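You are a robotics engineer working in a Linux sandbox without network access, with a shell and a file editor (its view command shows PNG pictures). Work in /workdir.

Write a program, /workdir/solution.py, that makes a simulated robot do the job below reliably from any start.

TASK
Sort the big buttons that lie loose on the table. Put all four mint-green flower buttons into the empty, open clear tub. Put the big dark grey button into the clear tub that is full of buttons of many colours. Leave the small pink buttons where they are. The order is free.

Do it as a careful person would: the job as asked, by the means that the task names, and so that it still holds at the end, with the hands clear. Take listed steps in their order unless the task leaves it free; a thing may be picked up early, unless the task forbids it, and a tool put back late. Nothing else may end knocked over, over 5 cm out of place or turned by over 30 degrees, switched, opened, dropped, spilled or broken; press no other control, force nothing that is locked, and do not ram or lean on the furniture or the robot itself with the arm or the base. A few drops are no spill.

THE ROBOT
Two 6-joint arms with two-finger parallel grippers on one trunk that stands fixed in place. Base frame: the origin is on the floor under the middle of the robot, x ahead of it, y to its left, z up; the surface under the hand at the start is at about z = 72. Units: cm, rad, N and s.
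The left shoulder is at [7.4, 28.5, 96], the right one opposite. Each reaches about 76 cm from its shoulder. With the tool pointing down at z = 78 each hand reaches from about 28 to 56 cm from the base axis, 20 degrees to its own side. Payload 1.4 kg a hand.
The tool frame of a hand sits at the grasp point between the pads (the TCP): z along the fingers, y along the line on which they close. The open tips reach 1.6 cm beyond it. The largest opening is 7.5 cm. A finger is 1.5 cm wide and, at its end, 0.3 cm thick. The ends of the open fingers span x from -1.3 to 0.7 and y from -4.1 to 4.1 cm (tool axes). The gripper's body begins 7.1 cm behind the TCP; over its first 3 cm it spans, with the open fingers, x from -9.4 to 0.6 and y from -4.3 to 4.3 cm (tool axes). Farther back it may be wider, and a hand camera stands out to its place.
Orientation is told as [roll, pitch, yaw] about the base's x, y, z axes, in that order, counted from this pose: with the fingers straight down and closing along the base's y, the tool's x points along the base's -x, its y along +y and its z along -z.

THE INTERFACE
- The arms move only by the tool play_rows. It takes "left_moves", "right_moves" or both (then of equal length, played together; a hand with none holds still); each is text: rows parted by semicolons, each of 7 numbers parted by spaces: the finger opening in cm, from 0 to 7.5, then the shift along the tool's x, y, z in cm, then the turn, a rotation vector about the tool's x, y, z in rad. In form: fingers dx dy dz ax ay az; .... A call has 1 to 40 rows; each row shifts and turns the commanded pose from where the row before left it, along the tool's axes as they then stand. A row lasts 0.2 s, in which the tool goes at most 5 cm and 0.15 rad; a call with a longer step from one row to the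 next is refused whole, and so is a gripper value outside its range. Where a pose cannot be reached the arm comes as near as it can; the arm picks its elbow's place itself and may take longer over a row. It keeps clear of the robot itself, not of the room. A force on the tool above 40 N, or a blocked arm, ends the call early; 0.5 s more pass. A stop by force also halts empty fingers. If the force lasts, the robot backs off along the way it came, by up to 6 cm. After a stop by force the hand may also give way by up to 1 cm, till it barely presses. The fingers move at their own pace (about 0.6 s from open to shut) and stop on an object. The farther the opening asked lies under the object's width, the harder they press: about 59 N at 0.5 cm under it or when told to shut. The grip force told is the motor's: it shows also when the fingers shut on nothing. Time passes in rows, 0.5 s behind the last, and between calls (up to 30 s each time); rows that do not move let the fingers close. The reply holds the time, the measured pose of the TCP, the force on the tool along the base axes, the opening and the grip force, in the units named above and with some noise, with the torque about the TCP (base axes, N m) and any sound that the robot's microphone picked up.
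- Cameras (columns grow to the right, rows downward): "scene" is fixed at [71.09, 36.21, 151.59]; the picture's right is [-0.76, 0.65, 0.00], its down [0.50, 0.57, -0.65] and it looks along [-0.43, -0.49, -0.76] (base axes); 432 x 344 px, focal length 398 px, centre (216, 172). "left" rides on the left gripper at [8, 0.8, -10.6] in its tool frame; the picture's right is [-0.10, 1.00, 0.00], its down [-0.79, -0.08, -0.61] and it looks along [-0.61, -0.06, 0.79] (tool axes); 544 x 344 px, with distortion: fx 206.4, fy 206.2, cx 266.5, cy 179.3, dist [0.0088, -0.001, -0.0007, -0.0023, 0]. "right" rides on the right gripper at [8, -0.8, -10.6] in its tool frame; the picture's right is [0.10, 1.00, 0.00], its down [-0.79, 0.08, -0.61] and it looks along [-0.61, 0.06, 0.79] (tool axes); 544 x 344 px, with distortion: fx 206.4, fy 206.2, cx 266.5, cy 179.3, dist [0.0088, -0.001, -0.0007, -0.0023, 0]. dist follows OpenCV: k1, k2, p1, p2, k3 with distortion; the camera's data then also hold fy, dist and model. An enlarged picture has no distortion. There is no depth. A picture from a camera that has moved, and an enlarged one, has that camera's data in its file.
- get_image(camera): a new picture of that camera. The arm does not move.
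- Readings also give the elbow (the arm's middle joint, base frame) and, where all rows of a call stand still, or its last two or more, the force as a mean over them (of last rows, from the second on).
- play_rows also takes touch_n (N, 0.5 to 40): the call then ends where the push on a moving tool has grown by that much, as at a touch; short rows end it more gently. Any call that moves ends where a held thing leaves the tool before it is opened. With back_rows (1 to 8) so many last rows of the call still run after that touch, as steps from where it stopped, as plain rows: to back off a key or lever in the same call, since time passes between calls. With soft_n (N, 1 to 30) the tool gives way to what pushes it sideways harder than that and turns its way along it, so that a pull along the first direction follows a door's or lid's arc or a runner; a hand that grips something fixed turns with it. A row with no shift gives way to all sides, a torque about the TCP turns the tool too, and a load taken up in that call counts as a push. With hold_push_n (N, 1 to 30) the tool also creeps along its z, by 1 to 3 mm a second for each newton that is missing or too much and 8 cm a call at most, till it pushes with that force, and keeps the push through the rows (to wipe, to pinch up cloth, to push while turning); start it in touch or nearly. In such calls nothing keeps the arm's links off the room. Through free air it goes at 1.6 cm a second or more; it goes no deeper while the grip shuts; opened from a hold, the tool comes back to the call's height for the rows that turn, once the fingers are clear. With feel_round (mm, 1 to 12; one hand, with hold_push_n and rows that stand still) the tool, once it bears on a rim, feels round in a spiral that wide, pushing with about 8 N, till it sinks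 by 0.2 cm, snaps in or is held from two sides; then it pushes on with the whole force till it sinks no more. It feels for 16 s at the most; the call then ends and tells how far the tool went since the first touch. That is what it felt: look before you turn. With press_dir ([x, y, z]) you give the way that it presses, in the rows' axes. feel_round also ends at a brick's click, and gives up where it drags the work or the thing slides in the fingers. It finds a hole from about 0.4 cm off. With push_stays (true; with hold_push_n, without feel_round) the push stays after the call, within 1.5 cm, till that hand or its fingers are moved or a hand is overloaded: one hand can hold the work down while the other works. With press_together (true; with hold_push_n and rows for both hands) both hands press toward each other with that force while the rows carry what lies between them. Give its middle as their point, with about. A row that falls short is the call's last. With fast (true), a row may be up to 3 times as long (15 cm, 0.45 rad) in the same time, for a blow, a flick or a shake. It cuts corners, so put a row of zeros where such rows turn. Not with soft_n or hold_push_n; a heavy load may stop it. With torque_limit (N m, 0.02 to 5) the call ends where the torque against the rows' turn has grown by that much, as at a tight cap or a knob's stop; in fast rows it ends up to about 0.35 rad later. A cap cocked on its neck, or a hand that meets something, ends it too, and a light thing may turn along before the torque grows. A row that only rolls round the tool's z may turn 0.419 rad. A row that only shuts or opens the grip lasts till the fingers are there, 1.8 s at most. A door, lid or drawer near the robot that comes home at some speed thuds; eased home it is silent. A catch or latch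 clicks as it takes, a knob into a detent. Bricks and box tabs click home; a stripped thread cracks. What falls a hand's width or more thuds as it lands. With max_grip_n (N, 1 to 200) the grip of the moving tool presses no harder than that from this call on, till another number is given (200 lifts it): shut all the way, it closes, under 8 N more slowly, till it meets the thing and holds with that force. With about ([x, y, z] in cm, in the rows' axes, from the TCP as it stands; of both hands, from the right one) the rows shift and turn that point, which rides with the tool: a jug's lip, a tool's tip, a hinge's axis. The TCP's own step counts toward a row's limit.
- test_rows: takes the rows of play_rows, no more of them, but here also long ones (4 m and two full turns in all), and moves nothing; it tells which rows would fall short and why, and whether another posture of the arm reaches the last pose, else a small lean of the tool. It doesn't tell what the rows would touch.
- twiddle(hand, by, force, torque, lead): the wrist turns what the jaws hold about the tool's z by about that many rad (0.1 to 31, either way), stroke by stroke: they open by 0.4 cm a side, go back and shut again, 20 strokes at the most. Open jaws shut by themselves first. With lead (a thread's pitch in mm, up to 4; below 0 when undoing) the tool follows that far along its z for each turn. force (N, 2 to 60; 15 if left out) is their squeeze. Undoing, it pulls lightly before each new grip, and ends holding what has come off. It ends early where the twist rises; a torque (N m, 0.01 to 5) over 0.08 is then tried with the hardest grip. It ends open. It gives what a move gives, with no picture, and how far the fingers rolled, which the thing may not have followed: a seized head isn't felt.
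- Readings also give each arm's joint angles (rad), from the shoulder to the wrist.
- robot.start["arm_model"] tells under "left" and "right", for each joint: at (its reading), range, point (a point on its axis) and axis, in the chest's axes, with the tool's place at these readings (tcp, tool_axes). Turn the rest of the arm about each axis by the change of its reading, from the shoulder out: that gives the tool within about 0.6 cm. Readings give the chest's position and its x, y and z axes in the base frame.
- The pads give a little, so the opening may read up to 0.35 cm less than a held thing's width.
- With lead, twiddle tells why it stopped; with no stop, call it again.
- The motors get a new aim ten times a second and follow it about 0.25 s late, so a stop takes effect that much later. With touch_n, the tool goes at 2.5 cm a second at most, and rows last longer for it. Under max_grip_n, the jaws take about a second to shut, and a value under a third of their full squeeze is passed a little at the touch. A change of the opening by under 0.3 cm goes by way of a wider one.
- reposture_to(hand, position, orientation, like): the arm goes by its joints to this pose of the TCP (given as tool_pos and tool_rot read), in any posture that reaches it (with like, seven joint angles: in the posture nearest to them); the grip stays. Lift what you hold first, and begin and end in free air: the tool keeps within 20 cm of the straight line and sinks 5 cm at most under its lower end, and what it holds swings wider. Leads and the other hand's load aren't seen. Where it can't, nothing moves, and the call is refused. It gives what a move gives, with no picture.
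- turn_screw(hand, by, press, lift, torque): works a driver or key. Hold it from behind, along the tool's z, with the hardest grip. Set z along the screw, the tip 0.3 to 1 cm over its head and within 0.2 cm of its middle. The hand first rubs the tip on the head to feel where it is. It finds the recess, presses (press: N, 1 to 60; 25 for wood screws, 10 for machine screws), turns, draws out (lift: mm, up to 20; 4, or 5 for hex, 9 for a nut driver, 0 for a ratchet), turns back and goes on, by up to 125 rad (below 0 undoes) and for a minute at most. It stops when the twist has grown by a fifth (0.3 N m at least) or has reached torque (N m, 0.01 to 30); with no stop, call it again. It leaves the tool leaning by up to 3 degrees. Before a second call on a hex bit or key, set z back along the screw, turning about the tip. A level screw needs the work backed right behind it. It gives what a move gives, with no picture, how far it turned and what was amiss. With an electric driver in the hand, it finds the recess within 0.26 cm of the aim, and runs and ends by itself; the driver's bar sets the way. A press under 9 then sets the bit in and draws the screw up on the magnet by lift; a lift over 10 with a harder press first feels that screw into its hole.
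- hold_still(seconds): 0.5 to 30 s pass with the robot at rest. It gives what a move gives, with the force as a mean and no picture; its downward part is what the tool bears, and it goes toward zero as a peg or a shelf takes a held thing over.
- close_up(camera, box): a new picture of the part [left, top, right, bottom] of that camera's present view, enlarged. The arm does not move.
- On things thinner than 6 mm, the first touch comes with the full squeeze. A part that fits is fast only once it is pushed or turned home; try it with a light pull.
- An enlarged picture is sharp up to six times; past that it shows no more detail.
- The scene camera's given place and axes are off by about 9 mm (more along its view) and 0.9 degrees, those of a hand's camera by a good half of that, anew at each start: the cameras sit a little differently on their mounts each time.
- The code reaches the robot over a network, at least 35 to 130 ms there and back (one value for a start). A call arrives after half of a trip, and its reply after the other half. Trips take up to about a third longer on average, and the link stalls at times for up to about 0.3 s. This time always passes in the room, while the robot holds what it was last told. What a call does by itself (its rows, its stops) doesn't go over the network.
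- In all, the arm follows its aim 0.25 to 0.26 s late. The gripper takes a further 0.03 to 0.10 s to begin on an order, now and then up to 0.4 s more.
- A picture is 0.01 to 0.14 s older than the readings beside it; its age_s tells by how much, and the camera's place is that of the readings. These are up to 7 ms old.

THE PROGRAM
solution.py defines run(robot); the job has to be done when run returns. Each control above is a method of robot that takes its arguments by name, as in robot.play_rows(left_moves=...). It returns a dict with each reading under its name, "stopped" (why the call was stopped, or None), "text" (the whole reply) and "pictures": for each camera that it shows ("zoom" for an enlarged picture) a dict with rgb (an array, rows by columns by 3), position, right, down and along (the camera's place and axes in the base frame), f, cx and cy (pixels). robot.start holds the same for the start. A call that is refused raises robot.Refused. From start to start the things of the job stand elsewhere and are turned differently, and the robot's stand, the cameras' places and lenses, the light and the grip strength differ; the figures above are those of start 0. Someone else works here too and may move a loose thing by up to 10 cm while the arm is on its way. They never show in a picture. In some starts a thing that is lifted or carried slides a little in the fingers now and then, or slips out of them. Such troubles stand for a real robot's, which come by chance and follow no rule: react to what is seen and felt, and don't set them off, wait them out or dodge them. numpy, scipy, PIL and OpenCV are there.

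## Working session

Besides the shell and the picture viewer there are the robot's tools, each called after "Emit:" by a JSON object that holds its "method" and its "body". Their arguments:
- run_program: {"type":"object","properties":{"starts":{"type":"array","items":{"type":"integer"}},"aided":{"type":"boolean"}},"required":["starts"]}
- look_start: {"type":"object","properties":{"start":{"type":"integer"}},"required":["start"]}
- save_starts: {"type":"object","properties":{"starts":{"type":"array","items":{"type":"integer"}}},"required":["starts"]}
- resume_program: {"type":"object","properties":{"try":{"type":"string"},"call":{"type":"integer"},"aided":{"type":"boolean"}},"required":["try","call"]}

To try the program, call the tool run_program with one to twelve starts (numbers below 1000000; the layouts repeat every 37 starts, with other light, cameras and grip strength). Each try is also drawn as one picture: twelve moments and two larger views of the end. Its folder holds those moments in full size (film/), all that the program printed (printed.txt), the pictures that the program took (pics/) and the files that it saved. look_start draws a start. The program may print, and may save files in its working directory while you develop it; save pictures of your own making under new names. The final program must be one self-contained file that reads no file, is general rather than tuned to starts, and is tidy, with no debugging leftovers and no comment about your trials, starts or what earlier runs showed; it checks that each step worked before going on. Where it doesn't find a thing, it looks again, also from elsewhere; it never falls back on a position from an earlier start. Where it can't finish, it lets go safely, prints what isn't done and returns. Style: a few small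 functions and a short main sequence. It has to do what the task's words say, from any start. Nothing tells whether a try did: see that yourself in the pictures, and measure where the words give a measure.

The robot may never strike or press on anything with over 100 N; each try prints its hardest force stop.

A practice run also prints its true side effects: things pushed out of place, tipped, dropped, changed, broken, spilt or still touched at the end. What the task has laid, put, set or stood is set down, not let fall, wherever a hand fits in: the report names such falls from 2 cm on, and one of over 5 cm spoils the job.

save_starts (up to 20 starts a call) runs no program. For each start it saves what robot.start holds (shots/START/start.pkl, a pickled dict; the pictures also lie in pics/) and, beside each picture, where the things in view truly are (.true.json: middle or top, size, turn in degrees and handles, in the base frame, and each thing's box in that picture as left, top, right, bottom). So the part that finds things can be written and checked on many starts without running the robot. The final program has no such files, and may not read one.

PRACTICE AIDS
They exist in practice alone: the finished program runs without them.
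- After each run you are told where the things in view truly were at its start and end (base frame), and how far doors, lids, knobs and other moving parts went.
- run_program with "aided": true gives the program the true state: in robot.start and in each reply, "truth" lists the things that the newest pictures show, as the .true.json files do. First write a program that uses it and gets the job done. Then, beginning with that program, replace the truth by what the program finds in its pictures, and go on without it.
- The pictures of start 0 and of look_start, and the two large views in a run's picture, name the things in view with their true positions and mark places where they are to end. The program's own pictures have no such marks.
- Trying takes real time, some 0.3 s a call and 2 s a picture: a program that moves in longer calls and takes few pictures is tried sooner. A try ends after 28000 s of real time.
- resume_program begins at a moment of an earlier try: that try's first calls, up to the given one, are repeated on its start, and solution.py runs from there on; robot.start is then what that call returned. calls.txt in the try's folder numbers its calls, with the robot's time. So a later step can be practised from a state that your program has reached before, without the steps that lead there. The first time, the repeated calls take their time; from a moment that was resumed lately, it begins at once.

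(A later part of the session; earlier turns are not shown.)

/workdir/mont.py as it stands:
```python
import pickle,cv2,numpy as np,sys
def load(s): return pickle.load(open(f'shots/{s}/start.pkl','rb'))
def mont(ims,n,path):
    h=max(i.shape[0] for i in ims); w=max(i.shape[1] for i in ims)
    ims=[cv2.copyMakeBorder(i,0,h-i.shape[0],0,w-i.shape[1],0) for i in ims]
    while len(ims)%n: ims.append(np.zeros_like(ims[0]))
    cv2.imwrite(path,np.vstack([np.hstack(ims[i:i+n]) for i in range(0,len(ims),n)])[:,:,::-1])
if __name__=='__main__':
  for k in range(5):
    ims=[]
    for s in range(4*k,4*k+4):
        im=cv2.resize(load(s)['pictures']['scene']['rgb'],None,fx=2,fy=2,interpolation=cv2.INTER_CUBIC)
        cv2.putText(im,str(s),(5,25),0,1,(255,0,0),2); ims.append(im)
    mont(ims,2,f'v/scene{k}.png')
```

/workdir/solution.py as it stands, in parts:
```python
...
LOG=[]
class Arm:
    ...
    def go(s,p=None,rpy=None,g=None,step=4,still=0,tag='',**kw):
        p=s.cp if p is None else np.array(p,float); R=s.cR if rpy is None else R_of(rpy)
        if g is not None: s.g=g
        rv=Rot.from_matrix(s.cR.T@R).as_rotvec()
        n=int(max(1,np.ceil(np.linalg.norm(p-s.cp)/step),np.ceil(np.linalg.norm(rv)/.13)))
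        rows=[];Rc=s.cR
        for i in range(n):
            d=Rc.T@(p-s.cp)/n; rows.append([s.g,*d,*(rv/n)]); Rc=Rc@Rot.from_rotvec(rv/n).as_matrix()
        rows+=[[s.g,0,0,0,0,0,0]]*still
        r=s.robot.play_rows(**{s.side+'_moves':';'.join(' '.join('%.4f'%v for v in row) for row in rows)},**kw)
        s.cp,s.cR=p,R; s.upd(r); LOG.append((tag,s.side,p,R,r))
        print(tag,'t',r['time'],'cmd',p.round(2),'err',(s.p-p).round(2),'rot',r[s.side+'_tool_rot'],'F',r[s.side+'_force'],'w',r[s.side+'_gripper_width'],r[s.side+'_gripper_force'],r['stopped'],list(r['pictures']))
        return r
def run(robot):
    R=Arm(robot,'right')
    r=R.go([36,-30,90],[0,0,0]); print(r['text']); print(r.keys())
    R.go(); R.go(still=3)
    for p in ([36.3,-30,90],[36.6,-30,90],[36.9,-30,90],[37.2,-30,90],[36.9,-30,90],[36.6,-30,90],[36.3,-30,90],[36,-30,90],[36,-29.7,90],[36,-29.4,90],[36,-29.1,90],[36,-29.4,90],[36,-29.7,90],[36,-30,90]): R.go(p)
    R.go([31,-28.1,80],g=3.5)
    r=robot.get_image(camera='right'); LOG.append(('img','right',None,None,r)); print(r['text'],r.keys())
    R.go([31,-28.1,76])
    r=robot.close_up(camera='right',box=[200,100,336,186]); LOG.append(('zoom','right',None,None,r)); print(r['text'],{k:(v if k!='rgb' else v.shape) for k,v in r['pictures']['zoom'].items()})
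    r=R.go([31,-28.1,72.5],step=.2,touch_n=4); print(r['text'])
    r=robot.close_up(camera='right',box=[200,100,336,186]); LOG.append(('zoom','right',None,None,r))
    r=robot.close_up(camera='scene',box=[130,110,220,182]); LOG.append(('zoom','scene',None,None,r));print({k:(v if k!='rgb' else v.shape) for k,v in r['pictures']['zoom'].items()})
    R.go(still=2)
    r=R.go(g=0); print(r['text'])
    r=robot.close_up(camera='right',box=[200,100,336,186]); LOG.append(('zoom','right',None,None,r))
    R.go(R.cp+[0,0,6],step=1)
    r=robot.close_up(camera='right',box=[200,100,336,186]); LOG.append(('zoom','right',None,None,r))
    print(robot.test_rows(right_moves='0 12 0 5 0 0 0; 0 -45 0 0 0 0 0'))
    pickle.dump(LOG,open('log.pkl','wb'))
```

Emit:
{"method": "run_program", "body": {"starts": [0], "aided": true}}

```text
start 0: the program ran to its end; ended at 24 s after 30 calls; force stops 0; side effects: spare mint button is still touched; picture: runs/003_start0/film.png
truly, at the start (base frame, cm): 18 mm spare flower button middle [42.6, -15.3, 72.2], turned -51.0 degrees; sorting tub middle [53.5, -22.4, 74.0], turned -106.0 degrees; 18 mm spare flower button middle [41.2, -6.1, 72.2], turned 104.0 degrees; 18 mm spare flower button middle [31.0, -28.1, 72.2], turned -48.0 degrees; 18 mm spare flower button middle [25.5, -37.0, 72.2], turned 71.0 degrees; 18 mm spare button middle [33.7, 27.7, 72.2], turned -22.0 degrees; mixed button tub top [37.9, 5.1, 72.2], turned -67.0 degrees; 15 mm flower button middle [32.7, 6.3, 73.1], turned -30.0 degrees; 12.5 mm flower button middle [31.5, 5.4, 72.7], turned 14.0 degrees; 12.5 mm flower button middle [32.4, 3.5, 72.6], turned -38.0 degrees; 15 mm flower button middle [32.7, 6.1, 72.8], turned 14.0 degrees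; 10 mm button middle [32.9, 2.3, 72.6], turned -133.0 degrees; 12.5 mm domed button middle [33.8, 4.6, 72.8], turned 159.0 degrees; 12.5 mm domed button middle [32.6, 4.6, 72.5], turned -167.0 degrees; 15 mm button middle [34.2, 2.4, 72.8], turned 74.0 degrees; 12.5 mm button middle [33.9, 5.8, 72.7], turned -59.0 degrees
truly, at the end (base frame, cm): 18 mm spare flower button middle [42.6, -15.3, 72.2], turned -51.0 degrees; sorting tub middle [53.5, -22.4, 74.0], turned -106.0 degrees; 18 mm spare flower button middle [41.2, -6.1, 72.2], turned 104.0 degrees; 18 mm spare flower button middle [30.3, -28.1, 77.8], turned -48.0 degrees; 18 mm spare flower button middle [25.5, -37.0, 72.2], turned 71.0 degrees; 18 mm spare button middle [33.7, 27.7, 72.2], turned -22.0 degrees; mixed button tub top [37.9, 5.1, 72.2], turned -67.0 degrees; 15 mm flower button middle [32.7, 6.3, 73.1], turned -30.0 degrees; 12.5 mm flower button middle [31.5, 5.4, 72.7], turned 14.0 degrees; 12.5 mm flower button middle [32.4, 3.5, 72.6], turned -38.0 degrees; 10 mm button middle [32.9, 2.3, 72.6], turned -133.0 degrees; 12.5 mm domed button middle [33.8, 4.6, 72.8], turned 159.0 degrees; 12.5 mm domed button middle [32.6, 4.6, 72.5], turned -167.0 degrees; 15 mm button middle [34.2, 2.4, 72.8], turned 74.0 degrees; 12.5 mm button middle [33.9, 5.8, 72.7], turned -59.0 degrees; 12.5 mm flower button middle [33.3, 3.6, 72.4], turned 62.0 degrees
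he base axes)", 'right hand would fall short': "row 1, 2 (row 1: the arm would meet the robot's body; short by 2.0 cm and 0.0 rad; no clear posture reaches the last pose from here; it does with the tool turned by [0.0, -0.524, 0.0] rad about the base axes)", 'truth': [{'name': '18 mm spare flower button', 'centre': [42.6, -15.3, 72.2], 'size': [1.6, 1.7, 0.3], 'yaw': -51.0, 'tilt': 0, 'foot_top_z': [72.0, 72.3]}, {'name': 'sorting tub', 'centre': [53.5, -22.4, 74.0], 'size': [8.0, 11.0, 4.0], 'yaw': -106.0, 'tilt': 0, 'foot_top_z': [72.0, 76.0]}, {'name': '18 mm spare flower button', 'centre': [41.2, -6.1, 72.2], 'size': [1.6, 1.7, 0.3], 'yaw': 104.0, 'tilt': 0, 'foot_top_z': [72.0, 72.3]}, {'name': '18 mm spare flower button', 'centre': [30.3, -28.1, 77.8], 'size': [1.6, 1.7, 0.3], 'yaw': -48.0, 'tilt': 1, 'foot_top_z': [77.6, 78.0]}, {'name': '18 mm spare flower button', 'centre': [25.5, -37.0, 72.2], 'size': [1.6, 1.7, 0.3], 'yaw': 71.0, 'tilt': 0, 'foot_top_z': [72.0, 72.3]}, {'name': '18 mm spare button', 'centre': [33.7, 27.7, 72.2], 'size': [1.8, 1.7, 0.3], 'yaw': -22.0, 'tilt': 0, 'foot_top_z': [72.0, 72.3]}, {'name': 'mixed button tub', 'top': [37.9, 5.1, 72.2], 'size': [7.2, 12.4], 'yaw': -67.0}, {'name': '15 mm flower button', 'centre': [32.7, 6.3, 73.1], 'size': [1.4, 1.4, 0.3], 'yaw': -30.0, 'tilt': 35, 'foot_top_z': [72.5, 73.8]}, {'name': '12.5 mm flower button', 'centre': [31.5, 5.4, 72.7], 'size': [1.1, 1.2, 0.3], 'yaw': 14.0, 'tilt': 31, 'foot_top_z': [72.2, 73.1]}, {'name': '12.5 mm flower button', 'centre': [32.4, 3.5, 72.6], 'size': [1.1, 1.2, 0.3], 'yaw': -38.0, 'tilt': 23, 'foot_top_z': [72.1, 73.1]}, {'name': '10 mm button', 'centre': [32.9, 2.3, 72.6], 'size': [1.0, 1.0, 0.3], 'yaw': -133.0, 'tilt': 147, 'foot_top_z': [72.1, 73.1]}, {'name': '12.5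 mm domed button', 'centre': [33.8, 4.6, 72.8], 'size': [1.2, 1.2, 0.3], 'yaw': 159.0, 'tilt': 23, 'foot_top_z': [72.4, 73.3]}, {'name': '12.5 mm domed button', 'centre': [32.6, 4.6, 72.5], 'size': [1.2, 1.2, 0.3], 'yaw': -167.0, 'tilt': 17, 'foot_top_z': [72.1, 73.0]}, {'name': '15 mm button', 'centre': [34.2, 2.4, 72.8], 'size': [1.5, 1.4, 0.3], 'yaw': 74.0, 'tilt': 169, 'foot_top_z': [72.5, 73.2]}, {'name': '12.5 mm button', 'centre': [33.9, 5.8, 72.7], 'size': [1.2, 1.2, 0.3], 'yaw': -59.0, 'tilt': 0, 'foot_top_z': [72.5, 72.9]}, {'name': '12.5 mm flower button', 'centre': [33.3, 3.6, 72.4], 'size': [1.1, 1.2, 0.3], 'yaw': 62.0, 'tilt': 0, 'foot_top_z': [72.2, 72.5]}], 'pictures': {}}
```

```bash
cd /workdir; cut -c1-330 runs/003_start0/printed.txt; ls runs/003_start0 runs/003_start0/pics | head -40; python3 -c "
from mont import *
L=pickle.load(open('runs/003_start0/log.pkl','rb'))
mont([l[4]['pictures']['zoom']['rgb'] for l in L if l[0]=='zoom']+[l[4]['pictures']['right']['rgb'] for l in L if l[0]=='img'],3,'v/a.png')"
```

```text
 t 1.0 cmd [ 36. -30.  90.] err [ 0.25 -0.07  0.45] rot [0.009, -0.014, 0.003] F [0.9, -0.7, 2.8] w 7.51 0.1 None []
time: 1.0
left_tool_pos: [27.31, 2.22, 95.27]
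left_tool_rot: [-0.004, -0.01, -0.003]
left_force: [0.5, -0.5, 0.1]
left_wrist_torque: [0.0, -0.01, 0.01]
left_gripper_width: 7.51
left_gripper_force: 0.0
left_joint angles: [0.827, 0.407, 0.0, 1.44, 1.286, 1.576, 0.824]
left_elbow: [14.39, 20.8, 120.19]
right_tool_pos: [36.25, -30.07, 90.45]
right_tool_rot: [0.009, -0.014, 0.003]
right_force: [0.9, -0.7, 2.8]
right_wrist_torque: [0.06, 0.05, 0.04]
right_gripper_width: 7.51
right_gripper_force: 0.1
right_joint angles: [-0.005, 0.307, 0.0, 1.77, 1.052, 1.562, -0.01]
right_elbow: [16.0, -30.1, 121.19]
right joints allow a turn about the tool's z of: [2.094, -2.094]
chest position: [-0.01, -0.0, 96.01]
chest axes: [[1.0, 0.0, 0.0], [0.0, 1.0, 0.0], [0.0, 0.0, 1.0]]
dict_keys(['stopped', 'text', 'time', 'left_tool_pos', 'left_tool_rot', 'left_force', 'left_wrist_torque', 'left_gripper_width', 'left_gripper_force', 'left_joint angles', 'left_elbow', 'right_tool_pos', 'right_tool_rot', 'right_force', 'right_wrist_torque', 'right_gripper_width', 'right_gripper_force', 'right_joint angles', 'ri
 t 1.7 cmd [ 36. -30.  90.] err [ 0.22 -0.06  0.4 ] rot [0.009, -0.01, 0.004] F [0.6, -1.6, 1.4] w 7.51 0.0 None []
 t 3.1 cmd [ 36. -30.  90.] err [ 0.21 -0.09  0.38] rot [0.009, -0.01, 0.004] F [0.4, -1.3, 2.1] w 7.51 0.0 None []
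 t 3.9 cmd [ 36.3 -30.   90. ] err [-0.14 -0.05  0.11] rot [0.009, 0.0, 0.003] F [-3.1, -0.7, -0.2] w 7.51 0.1 None []
 t 4.7 cmd [ 36.6 -30.   90. ] err [-0.09 -0.07  0.06] rot [0.009, -0.002, 0.003] F [-5.4, -0.4, -1.3] w 7.51 0.1 None []
 t 5.4 cmd [ 36.9 -30.   90. ] err [-0.13 -0.03  0.03] rot [0.009, -0.002, 0.003] F [-3.4, -0.7, 0.1] w 7.51 0.1 None []
 t 6.2 cmd [ 37.2 -30.   90. ] err [-0.07 -0.06  0.08] rot [0.009, -0.003, 0.002] F [-5.3, -0.8, -0.9] w 7.51 0.0 None []
 t 7.0 cmd [ 36.9 -30.   90. ] err [ 0.22 -0.03  0.08] rot [0.009, -0.003, 0.004] F [2.2, -1.1, 1.1] w 7.51 0.0 None []
 t 7.8 cmd [ 36.6 -30.   90. ] err [ 0.05 -0.03 -0.21] rot [0.009, 0.01, 0.003] F [3.3, -0.4, 0.9] w 7.51 0.0 None []
 t 8.5 cmd [ 36.3 -30.   90. ] err [ 0.06 -0.06 -0.21] rot [0.004, 0.007, 0.002] F [5.5, -1.3, 0.9] w 7.51 0.0 None []
 t 9.3 cmd [ 36. -30.  90.] err [ 0.02 -0.02 -0.2 ] rot [0.004, 0.007, 0.002] F [8.1, -1.2, 0.9] w 7.51 0.1 None []
 t 10.1 cmd [ 36.  -29.7  90. ] err [ 0.01 -0.03 -0.22] rot [0.004, 0.009, 0.003] F [1.2, -1.6, -0.4] w 7.51 0.2 None []
 t 10.8 cmd [ 36.  -29.4  90. ] err [-0.02 -0.04 -0.21] rot [0.004, 0.009, 0.003] F [4.4, -1.3, 0.5] w 7.51 0.0 None []
 t 11.6 cmd [ 36.  -29.1  90. ] err [ 0.   -0.01 -0.22] rot [0.004, 0.009, 0.002] F [5.7, -0.9, -0.3] w 7.51 0.2 None []
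 t 12.4 cmd [ 36.  -29.4  90. ] err [-0.02  0.17 -0.23] rot [0.004, 0.009, -0.002] F [2.8, -0.7, 0.1] w 7.51 0.0 None []
 t 13.2 cmd [ 36.  -29.7  90. ] err [-0.01  0.29 -0.21] rot [0.004, 0.009, 0.0] F [0.1, 0.9, -1.3] w 7.51 0.0 None []
 t 14.0 cmd [ 36. -30.  90.] err [-0.01  0.29 -0.21] rot [0.004, 0.009, 0.002] F [-1.1, 0.4, -0.2] w 7.51 0.1 None []
 t 15.2 cmd [ 31.  -28.1  80. ] err [ 0.37 -0.06  0.39] rot [0.005, -0.011, 0.002] F [-0.7, -1.0, 1.8] w 3.51 0.0 None []
taken dict_keys(['stopped', 'text', 'taken', 'truth', 'pictures'])
 t 16.0 cmd [ 31.  -28.1  76. ] err [ 0.28 -0.02  0.33] rot [0.005, -0.005, 0.002] F [-0.6, -0.1, 2.8] w 3.51 0.0 None []
4.00 times; it has an f, cx and cy of its own {'position': array([ 23.15, -28.95,  86.97]), 'right': array([-0.0988,  0.9951,  0.004 ]), 'down': array([0.7846, 0.0754, 0.6154]), 'along': array([ 0.612 ,  0.0639, -0.7882]), 'f': 826.2, 'cx': 265.3, 'cy': 318.0, 'age_s': 0.106, 'rgb': (346, 544, 3)}
 t 20.0 cmd [ 31.  -28.1  72.5] err [0.26 0.02 1.13] rot [0.007, -0.005, 0.0] F [2.2, 1.5, 0.5] w 3.51 0.1 stopped in row 17 (right hand): the force on the tool changed by as much as was asked; the commanded pose now lies on the row's line, as far along as the tool got []
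time: 20.0
left_tool_pos: [27.31, 2.22, 95.27]
left_tool_rot: [-0.004, -0.01, -0.003]
left_force: [-0.8, -0.4, 0.1]
left_wrist_torque: [0.04, -0.03, -0.01]
left_gripper_width: 7.51
left_gripper_force: 0.2
left_joint angles: [0.827, 0.407, 0.0, 1.44, 1.286, 1.576, 0.824]
left_elbow: [14.39, 20.8, 120.19]
right_tool_pos: [31.26, -28.08, 73.63]
right_tool_rot: [0.007, -0.005, 0.0]
right_force: [2.2, 1.5, 0.5]
right_wrist_torque: [0.03, 0.03, -0.03]
right_gripper_width: 3.51
right_gripper_force: 0.1
right_joint angles: [0.061, 0.539, 0.0, 2.253, 0.344, 1.566, 0.061]
right_elbow: [21.52, -29.01, 118.6]
right joints allow a turn about the tool's z of: [2.094, -2.269]
chest position: [-0.01, -0.0, 96.01]
chest axes: [[1.0, 0.0, 0.0], [0.0, 1.0, 0.0], [0.0, 0.0, 1.0]]
stopped in row 17 (right hand): the force on the tool changed by as much as was asked; the commanded pose now lies on the row's line, as far along as the tool got
{'position': array([ 71.09,  36.21, 151.59]), 'right': array([-0.7565,  0.6539,  0.    ]), 'down': array([ 0.4965,  0.5744, -0.6509]), 'along': array([-0.4256, -0.4924, -0.7592]), 'f': 1899.5, 'cx': 411.9, 'cy': 296.2, 'age_s': 0.104, 'rgb': (344, 432, 3)}
 t 21.4 cmd [ 31.  -28.1  72.5] err [0.25 0.03 1.13] rot [0.005, -0.005, 0.002] F [0.6, -0.5, 0.9] w 3.51 0.0 None []
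 t 22.4 cmd [ 31.  -28.1  72.5] err [0.24 0.   1.13] rot [0.003, -0.004, 0.002] F [-0.2, 0.6, -0.3] w 1.51 59.1 None []
time: 22.4
left_tool_pos: [27.31, 2.22, 95.27]
left_tool_rot: [-0.004, -0.01, -0.003]
left_force: [0.0, -0.6, 0.0]
left_mean force: [-0.04, -0.06, -0.04]
left_wrist_torque: [-0.04, -0.01, 0.02]
left_gripper_width: 7.51
left_gripper_force: 0.1
left_joint angles: [0.827, 0.407, 0.0, 1.44, 1.286, 1.576, 0.824]
left_elbow: [14.39, 20.8, 120.19]
right_tool_pos: [31.24, -28.1, 73.63]
right_tool_rot: [0.003, -0.004, 0.002]
right_force: [-0.2, 0.6, -0.3]
right_mean force: [0.52, -0.18, -0.19]
right_wrist_torque: [0.05, -0.05, 0.01]
right_gripper_width: 1.51
right_gripper_force: 59.1
right_joint angles: [0.063, 0.539, 0.0, 2.253, 0.346, 1.567, 0.061]
right_elbow: [21.52, -29.01, 118.6]
right joints allow a turn about the tool's z of: [2.094, -2.269]
chest position: [-0.01, -0.0, 96.01]
chest axes: [[1.0, 0.0, 0.0], [0.0, 1.0, 0.0], [0.0, 0.0, 1.0]]
 t 24.3 cmd [ 31.  -28.1  78.5] err [-0.45 -0.03  0.77] rot [0.002, 0.014, 0.002] F [-0.7, -0.5, -2.2] w 1.51 59.1 None []
{'stopped': None, 'text': "right hand would fall short: row 1, 2 (row 1: the arm would meet the robot's body; short by 2.0 cm and 0.0 rad; no clear posture reaches the last pose from here; it does with the tool turned by [0.0, -0.524, 0.0] rad about the base axes)", 'right hand would fall short': "row 1, 2 (row 1: the arm would 
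runs/003_start0:
calls.txt
film
film.png
log.pkl
pics
printed.txt
solution.py

runs/003_start0/pics:
000_left.json
000_left.png
000_right.json
000_right.png
000_scene.json
000_scene.png
021_right.json
021_right.png
024_zoom.json
024_zoom.png
026_zoom.json
026_zoom.png
027_zoom.json
027_zoom.png
031_zoom.json
031_zoom.png
033_zoom.json
033_zoom.png
```

View /workdir/v/a.png

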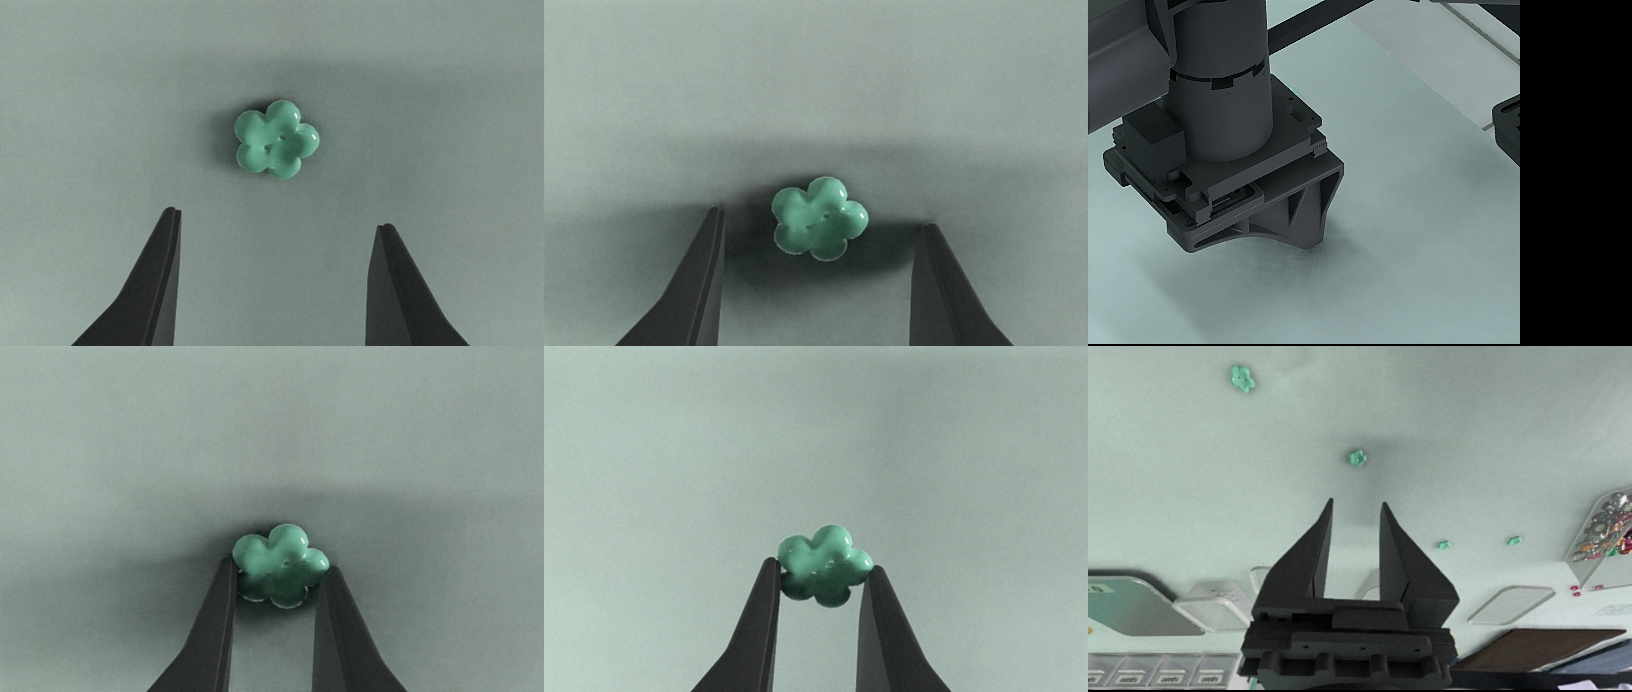

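```bash
cd /workdir; cat > camerr.py <<'E'
from mont import *
import json
from scipy.optimize import least_squares
from scipy.spatial.transform import Rotation as Rot
np.set_printoptions(precision=2,suppress=True,linewidth=200)
def proj(pic,P,rv=(0,0,0),t=(0,0,0)):
    A=np.array([pic['right'],pic['down'],pic['along']])@Rot.from_rotvec(rv).as_matrix().T
    c=(np.atleast_2d(P)-pic['position']-t)@A.T
    K=np.array([[pic['f'],0,pic['cx']],[0,pic.get('fy',pic['f']),pic['cy']],[0,0,1]])
    return cv2.projectPoints(c,np.zeros(3),np.zeros(3),K,np.array(pic.get('dist',np.zeros(5)),float))[0][:,0]
def fit(pic,T):
    T=[t for t in T if 'box' in t and 'mm' in t['name']]
    if len(T)<4: return None
    P=np.array([t['centre'] for t in T]); U=np.array([[(t['box'][0]+t['box'][2])/2,(t['box'][1]+t['box'][3])/2] for t in T])
    s=least_squares(lambda x:np.r_[(proj(pic,P,x[:3],x[3:])-U).ravel()/.4,x[3:]/1.],np.zeros(6))
    return np.degrees(s.x[:3]),s.x[3:],len(T),np.std(s.fun[:-3])*.4
if __name__=='__main__':
  for s in range(26):
    d=load(s); o=[]
    for c in ['left','right','scene']:
        f=fit(d['pictures'][c],json.load(open(f'shots/{s}/pics/000_{c}.true.json'))['things'])
        o.append('%s %s %s n%d %.1f'%(c[0],*f) if f else '-')
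    print(s,' | '.join(o))
E
python3 camerr.py
```

```text
0 l [ 4.36 -0.32 -6.54] [ 0.81  0.57 -0.37] n13 0.3 | r [ 0.07 -3.49 -1.34] [-0.32 -0.28  0.13] n12 0.7 | s [-0.26  0.17  0.05] [0.31 0.38 0.96] n4 0.2
1 l [-0.65  0.4   0.01] [-0.67  0.33  0.89] n12 0.3 | r [-2.58  2.09  2.99] [ 0.49 -0.35 -0.3 ] n14 0.4 | s [ 0.17  1.15 -1.01] [-0.32  0.05  0.24] n5 0.3
2 l [ 4.21 -0.31  1.14] [ 0.85 -0.07 -0.35] n13 0.3 | r [ 0.54  2.4  -2.08] [ 0.64 -0.34  0.78] n13 0.2 | s [-0.42  0.16  1.22] [0.14 0.41 0.25] n5 0.1
3 l [-0.61 -0.14  1.16] [-0.04 -0.11  0.44] n11 0.3 | r [-0.89 -0.45  1.6 ] [ 0.37  0.63 -0.58] n14 0.4 | s [-0.76 -0.02 -0.04] [0.49 0.13 1.37] n6 0.2
4 l [ 2.72  3.87 -1.89] [ 1.99  1.59 -0.55] n13 0.3 | r [-2.8   1.55  1.07] [ 1.15 -0.29 -0.11] n13 0.4 | s [ 0.66 -0.05 -0.29] [1.57 0.81 0.29] n10 0.4
5 l [-3.64 -1.8  -0.98] [-0.74 -0.65  0.26] n13 0.3 | r [ 0.52 -0.95  0.52] [ 1.15 -0.55 -1.36] n13 0.8 | s [ 0.4  -0.47 -0.38] [1.16 0.24 0.2 ] n10 0.3
6 l [-0.77  1.18  0.75] [ 1.04 -0.1  -0.3 ] n14 0.3 | r [-0.56  3.13 -2.36] [0.45 0.08 0.73] n9 0.3 | -
7 - | r [-0.95 -0.53  1.6 ] [-0.46 -0.29 -0.28] n5 0.1 | s [-0.08  0.49  0.35] [-0.43 -0.19 -0.05] n5 0.2
8 l [ 5.94  1.27 -4.13] [0.21 0.41 0.46] n13 0.3 | r [-0.96  2.86  0.84] [ 0.73 -0.25  0.46] n13 0.5 | -
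9 l [ 1.2  -0.25 -0.81] [-0.04 -0.22  0.18] n11 0.3 | r [-0.37 -0.82  1.18] [-0.44 -0.27 -0.32] n11 0.3 | s [-0.57 -0.44 -0.31] [ 0.35 -0.79 -0.  ] n5 0.2
10 l [0.12 0.14 2.94] [ 0.31 -0.39 -0.25] n13 0.3 | r [ 0.81 -2.07 -2.59] [-0.51  1.06 -0.01] n11 0.2 | s [ 0.66  0.33 -1.23] [-0.04  0.06 -0.48] n11 0.2
11 l [1.72 3.07 0.65] [0.82 1.22 0.94] n11 0.3 | r [-2.92  3.14  0.84] [ 0.44 -1.15  1.43] n11 0.3 | s [ 0.95 -0.1  -0.  ] [-0.03  0.55  0.4 ] n12 0.2
12 l [-0.74 -0.   -0.5 ] [-0.14  0.05 -0.07] n12 0.4 | r [-1.45 -2.22  2.5 ] [-0.66 -0.87 -0.05] n12 0.3 | s [ 0.04  0.54 -0.03] [ 0.31 -0.08 -0.03] n6 0.2
13 l [ 2.4   1.29 -0.56] [ 0.32  0.26 -0.34] n12 0.3 | r [ 0.88 -4.72  0.02] [-0.77  0.02 -1.33] n12 0.3 | s [-0.06 -0.29  0.82] [ 0.75 -0.84  0.89] n5 0.2
14 l [ 1.34 -0.96 -3.67] [-0.75  0.29  0.79] n13 0.3 | r [ 0.3  -2.03 -1.23] [-1.03  0.36 -0.42] n12 0.4 | -
15 l [ 0.63 -1.69 -0.28] [-0.18 -0.11  0.25] n13 0.4 | r [-0.25 -1.25  2.58] [-0.29 -0.4  -0.03] n11 0.4 | s [ 0.6  -0.05  0.12] [-0.99  0.53 -0.89] n5 0.1
16 l [-1.03  0.86  5.37] [ 0.19 -0.24 -0.07] n12 0.4 | r [ 1.04 -0.78  2.59] [-1.16 -0.67  0.02] n13 0.5 | -
17 l [-0.47  0.99  1.82] [ 0.69  0.29 -0.07] n13 0.3 | r [-1.84  2.6  -3.99] [ 1.87  0.47 -0.51] n11 1.8 | s [-1.06  0.43  0.97] [ 0.06  0.47 -0.19] n5 0.2
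18 l [-0.41 -0.22  0.38] [-0.13 -1.24  0.56] n14 0.4 | r [ 0.68 -0.19  0.99] [-0.41  0.08  0.47] n11 0.4 | s [ 0.24 -0.19 -0.12] [0.41 0.98 0.31] n6 0.2
19 l [ 1.92  0.81 -2.99] [0.2  1.2  0.07] n13 0.3 | r [ 1.24 -0.12 -2.35] [-0.33  0.46  0.2 ] n12 0.5 | s [0.27 0.44 0.65] [-0.56 -0.5  -0.54] n5 0.2
20 l [-2.17 -3.94  0.19] [-1.16 -0.11 -0.35] n13 0.3 | r [-1.48 -2.99  0.3 ] [-0.31  0.14 -0.41] n12 0.3 | s [ 0.13 -0.08 -0.37] [0.94 1.17 1.37] n8 0.3
21 l [ 2.51 -2.64  0.27] [-0.6  -0.22 -0.88] n12 0.3 | r [ 2.25  1.17 -3.12] [ 0.05  0.24 -0.82] n11 0.2 | -
22 l [-0.32 -2.89 -1.7 ] [-1.13 -0.18 -0.12] n12 0.3 | r [-0.27 -0.38 -4.02] [ 0.18  0.11 -0.71] n13 0.3 | s [ 0.04  0.66 -0.55] [-0.07  0.35 -0.44] n5 0.2
23 l [ 1.33  2.53 -0.9 ] [0.38 1.02 0.29] n12 0.4 | r [-0.77  0.8   2.85] [-0.89 -0.49  0.42] n11 0.3 | s [ 0.06  0.13 -0.2 ] [-0.13  0.19 -0.96] n7 0.2
24 l [ 0.77 -0.58 -2.35] [-0.59  0.33  0.16] n11 0.3 | r [ 0.06  2.86 -1.57] [ 1.16 -0.8   0.46] n13 0.3 | s [ 0.04  0.34 -0.82] [ 0.33 -0.48  0.51] n5 0.2
25 l [ 0.48 -3.79  2.56] [-0.86 -1.02 -0.59] n13 0.3 | r [-1.62  3.02 -2.84] [-0.19 -0.05  1.48] n11 0.3 | -
```

```bash
cd /workdir; python3 - <<'E'
s=open('solution.py').read()
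s=s[:s.index('def run(robot)')].replace("print(tag,'t'","if r['stopped']: print(tag,'t'")
open('probe_lib.py','w').write(s)
s+='''
def pose(side,x,y,z,yaw,tilt):
    a=np.arctan2(y-(30 if side=='left' else -30),x-6)
    R=Rot.from_euler('z',a)*Rot.from_euler('y',-tilt)*Rot.from_euler('z',yaw)
    return [x,y,z],R.as_euler('xyz')
def run(robot):
    A={s:Arm(robot,s) for s in('left','right')}
    for s,k in(('left',1),('right',-1)):
        A[s].go(*pose(s,22,k*42,100,0,0),g=3.2)
    for bx in range(3):
        for by in range(3):
            r=robot.close_up(camera='scene',box=[bx*144,by*114.67,bx*144+144,min(344,by*114.67+114.67)]); LOG.append(('tile','scene',None,None,r))
    for s,k in(('left',1),('right',-1)):
        for x,y,z,yaw,tilt in [(28,25,98,0,0),(36,20,98,0,.3),(30,5,98,.8,0),(42,5,95,.6,.3),(40,15,88,0,0),(40,15,88,1.2,0),(40,15,88,-1.2,0),(30,10,84,0,0),(27,20,84,-1.,0),(28,35,86,-1.2,0),(42,30,84,0,0),(52,12,84,0,.4),(45,0,84,0,.35),(33,0,84,0,0),(33,15,92,1.,0),(28,25,98,0,0)]:
            A[s].go(*pose(s,x,k*y,z,k*yaw,tilt),still=1)
            r=robot.get_image(camera=s); r.update({k_:v for k_,v in A[s].r.items() if k_ not in r}); LOG.append(('img',s,None,None,r))
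        A[s].go(*pose(s,22,k*42,100,0,0))
    pickle.dump((robot.start,LOG),open('log.pkl','wb'))
'''
open('solution.py','w').write(s)
E
```

```text
(no output)
```

Emit:
{"method": "run_program", "body": {"starts": [0,8,11,19], "aided": true}}

```text
start 0: the program ran to its end; ended at 80 s after 77 calls; force stops 0; side effects: none; picture: runs/004_start0/film.png
truly, at the start (base frame, cm): 18 mm spare flower button middle [42.6, -15.3, 72.2], turned -51.0 degrees; sorting tub middle [53.5, -22.4, 74.0], turned -106.0 degrees; 18 mm spare flower button middle [41.2, -6.1, 72.2], turned 104.0 degrees; 18 mm spare flower button middle [31.0, -28.1, 72.2], turned -48.0 degrees; 18 mm spare flower button middle [25.5, -37.0, 72.2], turned 71.0 degrees; 18 mm spare button middle [33.7, 27.7, 72.2], turned -22.0 degrees; mixed button tub top [37.9, 5.1, 72.2], turned -67.0 degrees; 15 mm flower button middle [32.7, 6.3, 73.1], turned -30.0 degrees; 12.5 mm flower button middle [31.5, 5.4, 72.7], turned 14.0 degrees; 12.5 mm flower button middle [32.4, 3.5, 72.6], turned -38.0 degrees; 15 mm flower button middle [32.7, 6.1, 72.8], turned 14.0 degrees; 10 mm button middle [32.9, 2.3, 72.6], turned -133.0 degrees; 12.5 mm domed button middle [33.8, 4.6, 72.8], turned 159.0 degrees; 12.5 mm domed button middle [32.6, 4.6, 72.5], turned -167.0 degrees; 15 mm button middle [34.2, 2.4, 72.8], turned 74.0 degrees; 12.5 mm button middle [33.9, 5.8, 72.7], turned -59.0 degrees
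truly, at the end (base frame, cm): 18 mm spare flower button middle [42.6, -15.3, 72.2], turned -51.0 degrees; sorting tub middle [53.5, -22.4, 74.0], turned -106.0 degrees; 18 mm spare flower button middle [41.2, -6.1, 72.2], turned 104.0 degrees; 18 mm spare flower button middle [31.0, -28.1, 72.2], turned -48.0 degrees; 18 mm spare flower button middle [25.5, -37.0, 72.2], turned 71.0 degrees; 18 mm spare button middle [33.7, 27.7, 72.2], turned -22.0 degrees; mixed button tub top [37.9, 5.1, 72.2], turned -67.0 degrees; sorting tub lid middle [53.5, -37.5, 72.3], turned -6.0 degrees; shirt button tub lid middle [58.0, -49.0, 75.9], turned -82.0 degrees

start 8: the program ran to its end; ended at 80 s after 77 calls; force stops 0; side effects: none; picture: runs/004_start8/film.png
truly, at the start (base frame, cm): 18 mm spare flower button middle [29.4, -0.5, 72.2], turned 144.0 degrees; sorting tub middle [25.5, -26.4, 74.0], turned -149.0 degrees; 18 mm spare flower button middle [29.7, -8.2, 72.2], turned -73.0 degrees; 18 mm spare flower button middle [32.8, -10.5, 72.2], turned -99.0 degrees; 18 mm spare flower button middle [37.4, -11.5, 72.2], turned -79.0 degrees; 18 mm spare button middle [22.8, 22.4, 72.2], turned -123.0 degrees; mixed button tub top [35.6, 23.1, 72.2], turned 17.0 degrees; 15 mm flower button middle [33.9, 18.0, 73.1], turned 54.0 degrees; 12.5 mm flower button middle [34.7, 16.8, 72.7], turned 98.0 degrees; 15 mm flower button middle [34.1, 18.0, 72.8], turned 99.0 degrees; 12.5 mm button middle [34.6, 19.2, 72.7], turned 25.0 degrees; 12.5 mm domed button middle [35.6, 17.8, 72.5], turned -82.0 degrees; 12.5 mm domed button middle [35.8, 19.0, 72.8], turned -116.0 degrees; 12.5 mm flower button middle [36.7, 17.4, 72.6], turned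 46.0 degrees; 15 mm flower button middle [33.4, 20.1, 72.7], turned 60.0 degrees; 10 mm button middle [34.7, 20.3, 72.8], turned -14.0 degrees
truly, at the end (base frame, cm): 18 mm spare flower button middle [29.4, -0.5, 72.2], turned 144.0 degrees; sorting tub middle [25.5, -26.4, 74.0], turned -149.0 degrees; 18 mm spare flower button middle [29.7, -8.2, 72.2], turned -73.0 degrees; 18 mm spare flower button middle [32.8, -10.5, 72.2], turned -99.0 degrees; 18 mm spare flower button middle [37.4, -11.5, 72.2], turned -79.0 degrees; 18 mm spare button middle [22.8, 22.4, 72.2], turned -123.0 degrees; mixed button tub top [35.6, 23.1, 72.2], turned 17.0 degrees; 10 mm button middle [31.1, 27.7, 72.6], turned -79.0 degrees; 12.5 mm flower button middle [31.3, 27.2, 72.7], turned 17.0 degrees; 12.5 mm domed button middle [32.8, 28.3, 72.6], turned 167.0 degrees; 15 mm domed button middle [33.6, 28.1, 72.6], turned -166.0 degrees; 12.5 mm button middle [31.8, 26.0, 72.9], turned 88.0 degrees; 12.5 mm button middle [33.7, 27.2, 72.9], turned 19.0 degrees; 15 mm domed button middle [32.9, 26.7, 72.7], turned 120.0 degrees; 15 mm flower button middle [34.9, 28.1, 72.8], turned -42.0 degrees; 12.5 mm button middle [34.9, 28.8, 72.4], turned -148.0 degrees

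start 11: the program ran to its end; ended at 85 s after 77 calls; force stops 0; side effects: none; picture: runs/004_start11/film.png
truly, at the start (base frame, cm): 18 mm spare flower button middle [52.9, -11.8, 72.2], turned -2.0 degrees; sorting tub middle [41.4, -17.1, 74.0], turned -73.0 degrees; 18 mm spare flower button middle [40.2, -7.2, 72.2], turned -156.0 degrees; 18 mm spare flower button middle [34.9, 2.4, 72.2], turned -25.0 degrees; 18 mm spare flower button middle [39.1, -27.0, 72.2], turned -94.0 degrees; 18 mm spare button middle [37.3, 17.2, 72.2], turned 58.0 degrees; mixed button tub top [46.4, 6.7, 72.2], turned 22.0 degrees; 12.5 mm button middle [42.4, 9.3, 72.9], turned 92.0 degrees; 15 mm flower button middle [43.1, 6.8, 73.0], turned 121.0 degrees; 15 mm flower button middle [42.6, 8.3, 72.7], turned 53.0 degrees; 12.5 mm button middle [43.6, 8.2, 72.9], turned 91.0 degrees; 15 mm domed button middle [43.4, 10.1, 72.7], turned 125.0 degrees; 15 mm button middle [44.1, 4.4, 72.8], turned -142.0 degrees; 12.5 mm domed button middle [43.2, 11.7, 72.6], turned 171.0 degrees; 15 mm flower button middle [44.7, 7.2, 73.0], turned -96.0 degrees; 12.5 mm button middle [44.2, 10.6, 72.9], turned 24.0 degrees
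truly, at the end (base frame, cm): 18 mm spare flower button middle [52.9, -11.8, 72.2], turned -2.0 degrees; sorting tub middle [41.4, -17.1, 74.0], turned -73.0 degrees; 18 mm spare flower button middle [40.2, -7.2, 72.2], turned -156.0 degrees; 18 mm spare flower button middle [34.9, 2.4, 72.2], turned -25.0 degrees; 18 mm spare flower button middle [39.1, -27.0, 72.2], turned -94.0 degrees; 18 mm spare button middle [37.3, 17.2, 72.2], turned 58.0 degrees; mixed button tub top [46.4, 6.7, 72.2], turned 22.0 degrees; 10 mm button middle [41.5, 10.9, 72.6], turned -75.0 degrees

start 19: the program ran to its end; ended at 82 s after 77 calls; force stops 0; side effects: none; picture: runs/004_start19/film.png
truly, at the start (base frame, cm): 18 mm spare flower button middle [28.3, -9.0, 72.2], turned 120.0 degrees; sorting tub middle [46.7, -17.7, 74.0], turned 139.0 degrees; 18 mm spare flower button middle [23.5, -4.0, 72.2], turned 177.0 degrees; 18 mm spare flower button middle [25.2, 1.4, 72.2], turned -2.0 degrees; 18 mm spare flower button middle [35.7, -37.4, 72.2], turned -90.0 degrees; 18 mm spare button middle [28.5, 28.1, 72.2], turned -91.0 degrees; mixed button tub top [37.6, 10.6, 72.2], turned 167.0 degrees; mixed button tub middle [37.6, 10.6, 74.3], turned 167.0 degrees; 15 mm flower button middle [34.2, 9.4, 73.0], turned -162.0 degrees; 12.5 mm domed button middle [34.9, 7.0, 73.0], turned -17.0 degrees; 12.5 mm domed button middle [34.9, 11.4, 73.2], turned 99.0 degrees; 15 mm button middle [33.7, 6.9, 72.7], turned 77.0 degrees; 12.5 mm domed button middle [34.9, 7.7, 72.8], turned -48.0 degrees; 15 mm button middle [34.0, 5.7, 72.7], turned -24.0 degrees; 15 mm domed button middle [35.1, 10.7, 73.0], turned -57.0 degrees; 15 mm flower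 button middle [35.6, 6.0, 72.8], turned 107.0 degrees
truly, at the end (base frame, cm): 18 mm spare flower button middle [28.3, -9.0, 72.2], turned 120.0 degrees; sorting tub middle [46.7, -17.7, 74.0], turned 139.0 degrees; 18 mm spare flower button middle [23.5, -4.0, 72.2], turned 177.0 degrees; 18 mm spare flower button middle [25.2, 1.4, 72.2], turned -2.0 degrees; 18 mm spare flower button middle [35.7, -37.4, 72.2], turned -90.0 degrees; 18 mm spare button middle [28.5, 28.1, 72.2], turned -91.0 degrees; mixed button tub top [37.6, 10.6, 72.2], turned 167.0 degrees; 15 mm domed button middle [36.5, 16.7, 72.5], turned -126.0 degrees; 15 mm domed button middle [36.4, 15.3, 72.7], turned -16.0 degrees; 15 mm button middle [37.6, 15.2, 72.8], turned -53.0 degrees; 12.5 mm button middle [36.5, 14.3, 72.8], turned -154.0 degrees; 12.5 mm flower button middle [39.5, 16.0, 72.6], turned -164.0 degrees; 15 mm flower button middle [37.4, 13.4, 72.8], turned 1.0 degrees; 12.5 mm button middle [36.4, 13.1, 72.6], turned 163.0 degrees; 12.5 mm domed button middle [40.4, 15.1, 72.5], turned 67.0 degrees; 12.5 mm domed button middle [34.9, 11.4, 73.2], turned 99.0 degrees
```

```bash
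cd /workdir; cat runs/004_*/printed.txt | cut -c1-250 | head -20; cat > errmodel.py <<'E'
from camerr import *
DOWN=np.diag([-1.,1,-1])
def R_of(rpy): return Rot.from_euler('xyz',rpy).as_matrix()@DOWN
def fk(m,q):
    R=np.eye(3);t=np.zeros(3);ax=[];pt=[]
    for a,p,q0,qi in zip(m['axis'],m['point'],m['at'],q):
        a=np.array(a);p=np.array(p)
        if not a.any(): continue
        ax.append(R@a);pt.append(R@p+t+[0,0,96])
        r=Rot.from_rotvec(a*(qi-q0)).as_matrix(); t=t+R@(p-r@p);R=R@r
    return np.array(ax),np.array(pt)
def data(run,side):
    st,L=pickle.load(open(run+'/log.pkl','rb')); D=[]
    for tag,s,_,_,r in L:
        if tag!='img' or s!=side: continue
        T=[t for t in r['truth'] if 'box' in t and 'mm' in t['name'] and 0<t['box'][0] and t['box'][2]<544 and t['box'][1]>0]
        if not T: continue
        P=np.array([t['centre'] for t in T]); U=np.array([[(t['box'][0]+t['box'][2])/2,(t['box'][1]+t['box'][3])/2] for t in T])
        P[P[:,2]==72.2,2]=72.17
        ax,pt=fk(st['arm_model'][side],r[side+'_joint angles'])
        D.append(dict(pic=r['pictures'][side],P=P,U=U,p=np.array(r[side+'_tool_pos']),R=R_of(r[side+'_tool_rot']),ax=ax,pt=pt,q=r[side+'_joint angles']))
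    return D
def err(d,x):
    c=d['pic']['position']
    arm=np.array([np.cross(d['p']+[0,0,0]-12*d['R'][:,2]-d['pt'][i],[0,0,-1])@d['ax'][i] for i in range(6)])/30
    dq=x[6:12]+x[12:18]*arm
    rv=d['R']@x[:3]+dq@d['ax']
    t=d['R']@x[3:6]+np.cross(d['R']@x[:3],c-d['p'])+dq@np.cross(d['ax'],c-d['pt'])
    return rv,t
if __name__=='__main__':
 for s in (0,8,11,19):
  for side in('left','right'):
    D=data(f'runs/004_start{s}',side)
    for name,sig in [('rigid',[.1]*3+[1]*3+[1e-6]*12),('joint',[.007]*3+[.3]*3+[.05]*6+[1e-6]*6),('j+sag',[.007]*3+[.3]*3+[.05]*6+[.03]*6),('all',[.1]*3+[1]*3+[.05]*6+[.03]*6)]:
        sig=np.array(sig)
        f=lambda x:np.r_[np.concatenate([(proj(d['pic'],d['P'],*err(d,x*sig))-d['U']).ravel() for d in D]),x]
        r=least_squares(f,np.zeros(18)); x=r.x*sig
        print(s,side,name,'%.2f'%np.std(r.fun[:-18]),np.degrees(x[:3]),x[3:6],np.degrees(x[6:12]) if name!='rigid' else '',np.degrees(x[12:]) if sig[-1]>1e-3 else '')
E
python3 errmodel.py
```

```text
Traceback (most recent call last):
  File "/workdir/errmodel.py", line 37, in <module>
    r=least_squares(f,np.zeros(18)); x=r.x*sig
    return func(*args, **kwargs)
    vector_fun = VectorFunction(
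        fun_wrapped,
    ...<6 lines>...
        workers=workers
    )
    self._update_fun()
    ~~~~~~~~~~~~~~~~^^
    self.f = self.fun_wrapped(xp_copy(self.x))
             ~~~~~~~~~~~~~~~~^^^^^^^^^^^^^^^^^
    return np.atleast_1d(self.fun(x))
                         ~~~~~~~~^^^
    return self.f(x, *self.args, **self.kwargs)
           ~~~~~~^^^^^^^^^^^^^^^^^^^^^^^^^^^^^^
  File "/workdir/errmodel.py", line 36, in <lambda>
    f=lambda x:np.r_[np.concatenate([(proj(d['pic'],d['P'],*err(d,x*sig))-d['U']).ravel() for d in D]),x]
                     ~~~~~~~~~~~~~~^^^^^^^^^^^^^^^^^^^^^^^^^^^^^^^^^^^^^^^^^^^^^^^^^^^^^^^^^^^^^^^^^^^
ValueError: need at least one array to concatenate
```

```bash
cd /workdir; python3 -c "
import pickle
st,L=pickle.load(open('runs/004_start0/log.pkl','rb'))
print([l[0] for l in L][:16])
for l in [l for l in L if l[0]=='img'][:2]+[l for l in L if l[0]=='tile'][4:5]: print(l[4].keys(),l[4]['truth'][:3])
print(st['truth'][:2])
"; ls runs/004_start0/pics | head -12
```

```text
['', '', 'tile', 'tile', 'tile', 'tile', 'tile', 'tile', 'tile', 'tile', 'tile', '', 'img', '', 'img', '']
dict_keys(['stopped', 'text', 'taken', 'truth', 'pictures', 'time', 'left_tool_pos', 'left_tool_rot', 'left_force', 'left_wrist_torque', 'left_gripper_width', 'left_gripper_force', 'left_joint angles', 'left_elbow', 'right_tool_pos', 'right_tool_rot', 'right_force', 'right_wrist_torque', 'right_gripper_width', 'right_gripper_force', 'right_joint angles', 'right_elbow', "left joints allow a turn about the tool's z of", 'chest position', 'chest axes']) [{'name': '18 mm spare flower button', 'centre': [42.6, -15.3, 72.2], 'size': [1.6, 1.7, 0.3], 'yaw': -51.0, 'tilt': 0, 'foot_top_z': [72.0, 72.3]}, {'name': 'sorting tub', 'centre': [53.5, -22.4, 74.0], 'size': [8.0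, 11.0, 4.0], 'yaw': -106.0, 'tilt': 0, 'foot_top_z': [72.0, 76.0]}, {'name': '18 mm spare flower button', 'centre': [41.2, -6.1, 72.2], 'size': [1.6, 1.7, 0.3], 'yaw': 104.0, 'tilt': 0, 'foot_top_z': [72.0, 72.3]}]
dict_keys(['stopped', 'text', 'taken', 'truth', 'pictures', 'time', 'left_tool_pos', 'left_tool_rot', 'left_force', 'left_wrist_torque', 'left_gripper_width', 'left_gripper_force', 'left_joint angles', 'left_elbow', 'right_tool_pos', 'right_tool_rot', 'right_force', 'right_wrist_torque', 'right_gripper_width', 'right_gripper_force', 'right_joint angles', 'right_elbow', "left joints allow a turn about the tool's z of", 'chest position', 'chest axes']) [{'name': '18 mm spare flower button', 'centre': [42.6, -15.3, 72.2], 'size': [1.6, 1.7, 0.3], 'yaw': -51.0, 'tilt': 0, 'foot_top_z': [72.0, 72.3]}, {'name': 'sorting tub', 'centre': [53.5, -22.4, 74.0], 'size': [8.0, 11.0, 4.0], 'yaw': -106.0, 'tilt': 0, 'foot_top_z': [72.0, 76.0]}, {'name': '18 mm spare flower button', 'centre': [41.2, -6.1, 72.2], 'size': [1.6, 1.7, 0.3], 'yaw': 104.0, 'tilt': 0, 'foot_top_z': [72.0, 72.3]}]
dict_keys(['stopped', 'text', '3.00 times; it has an f, cx and cy of its own', 'truth', 'pictures']) [{'name': '18 mm spare flower button', 'centre': [42.6, -15.3, 72.2], 'size': [1.6, 1.7, 0.3], 'yaw': -51.0, 'tilt': 0, 'foot_top_z': [72.0, 72.3]}, {'name': 'sorting tub', 'centre': [53.5, -22.4, 74.0], 'size': [8.0, 11.0, 4.0], 'yaw': -106.0, 'tilt': 0, 'foot_top_z': [72.0, 76.0]}, {'name': '18 mm spare flower button', 'centre': [41.2, -6.1, 72.2], 'size': [1.6, 1.7, 0.3], 'yaw': 104.0, 'tilt': 0, 'foot_top_z': [72.0, 72.3]}]
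[{'name': '18 mm spare flower button', 'centre': [42.6, -15.3, 72.2], 'size': [1.6, 1.7, 0.3], 'yaw': -51.0, 'tilt': 0, 'foot_top_z': [72.0, 72.3]}, {'name': 'sorting tub', 'centre': [53.5, -22.4, 74.0], 'size': [8.0, 11.0, 4.0], 'yaw': -106.0, 'tilt': 0, 'foot_top_z': [72.0, 76.0]}]
000_left.json
000_left.png
000_right.json
000_right.png
000_scene.json
000_scene.png
003_zoom.json
003_zoom.png
004_zoom.json
004_zoom.png
005_zoom.json
005_zoom.png
```

```bash
cd /workdir; python3 -c "
from mont import *
st,L=pickle.load(open('runs/004_start0/log.pkl','rb'))
T=[l[4]['pictures']['zoom']['rgb'] for l in L if l[0]=='tile']
mont([T[i] for i in (0,3,6,1,4,7,2,5,8)],3,'v/a.png')
I=[l[4]['pictures'][l[1]]['rgb'] for l in L if l[0]=='img']
mont([I[i] for i in (1,4,11,16,17,19,20,26,27)],3,'v/b.png')
"
```

```text
(no output)
```

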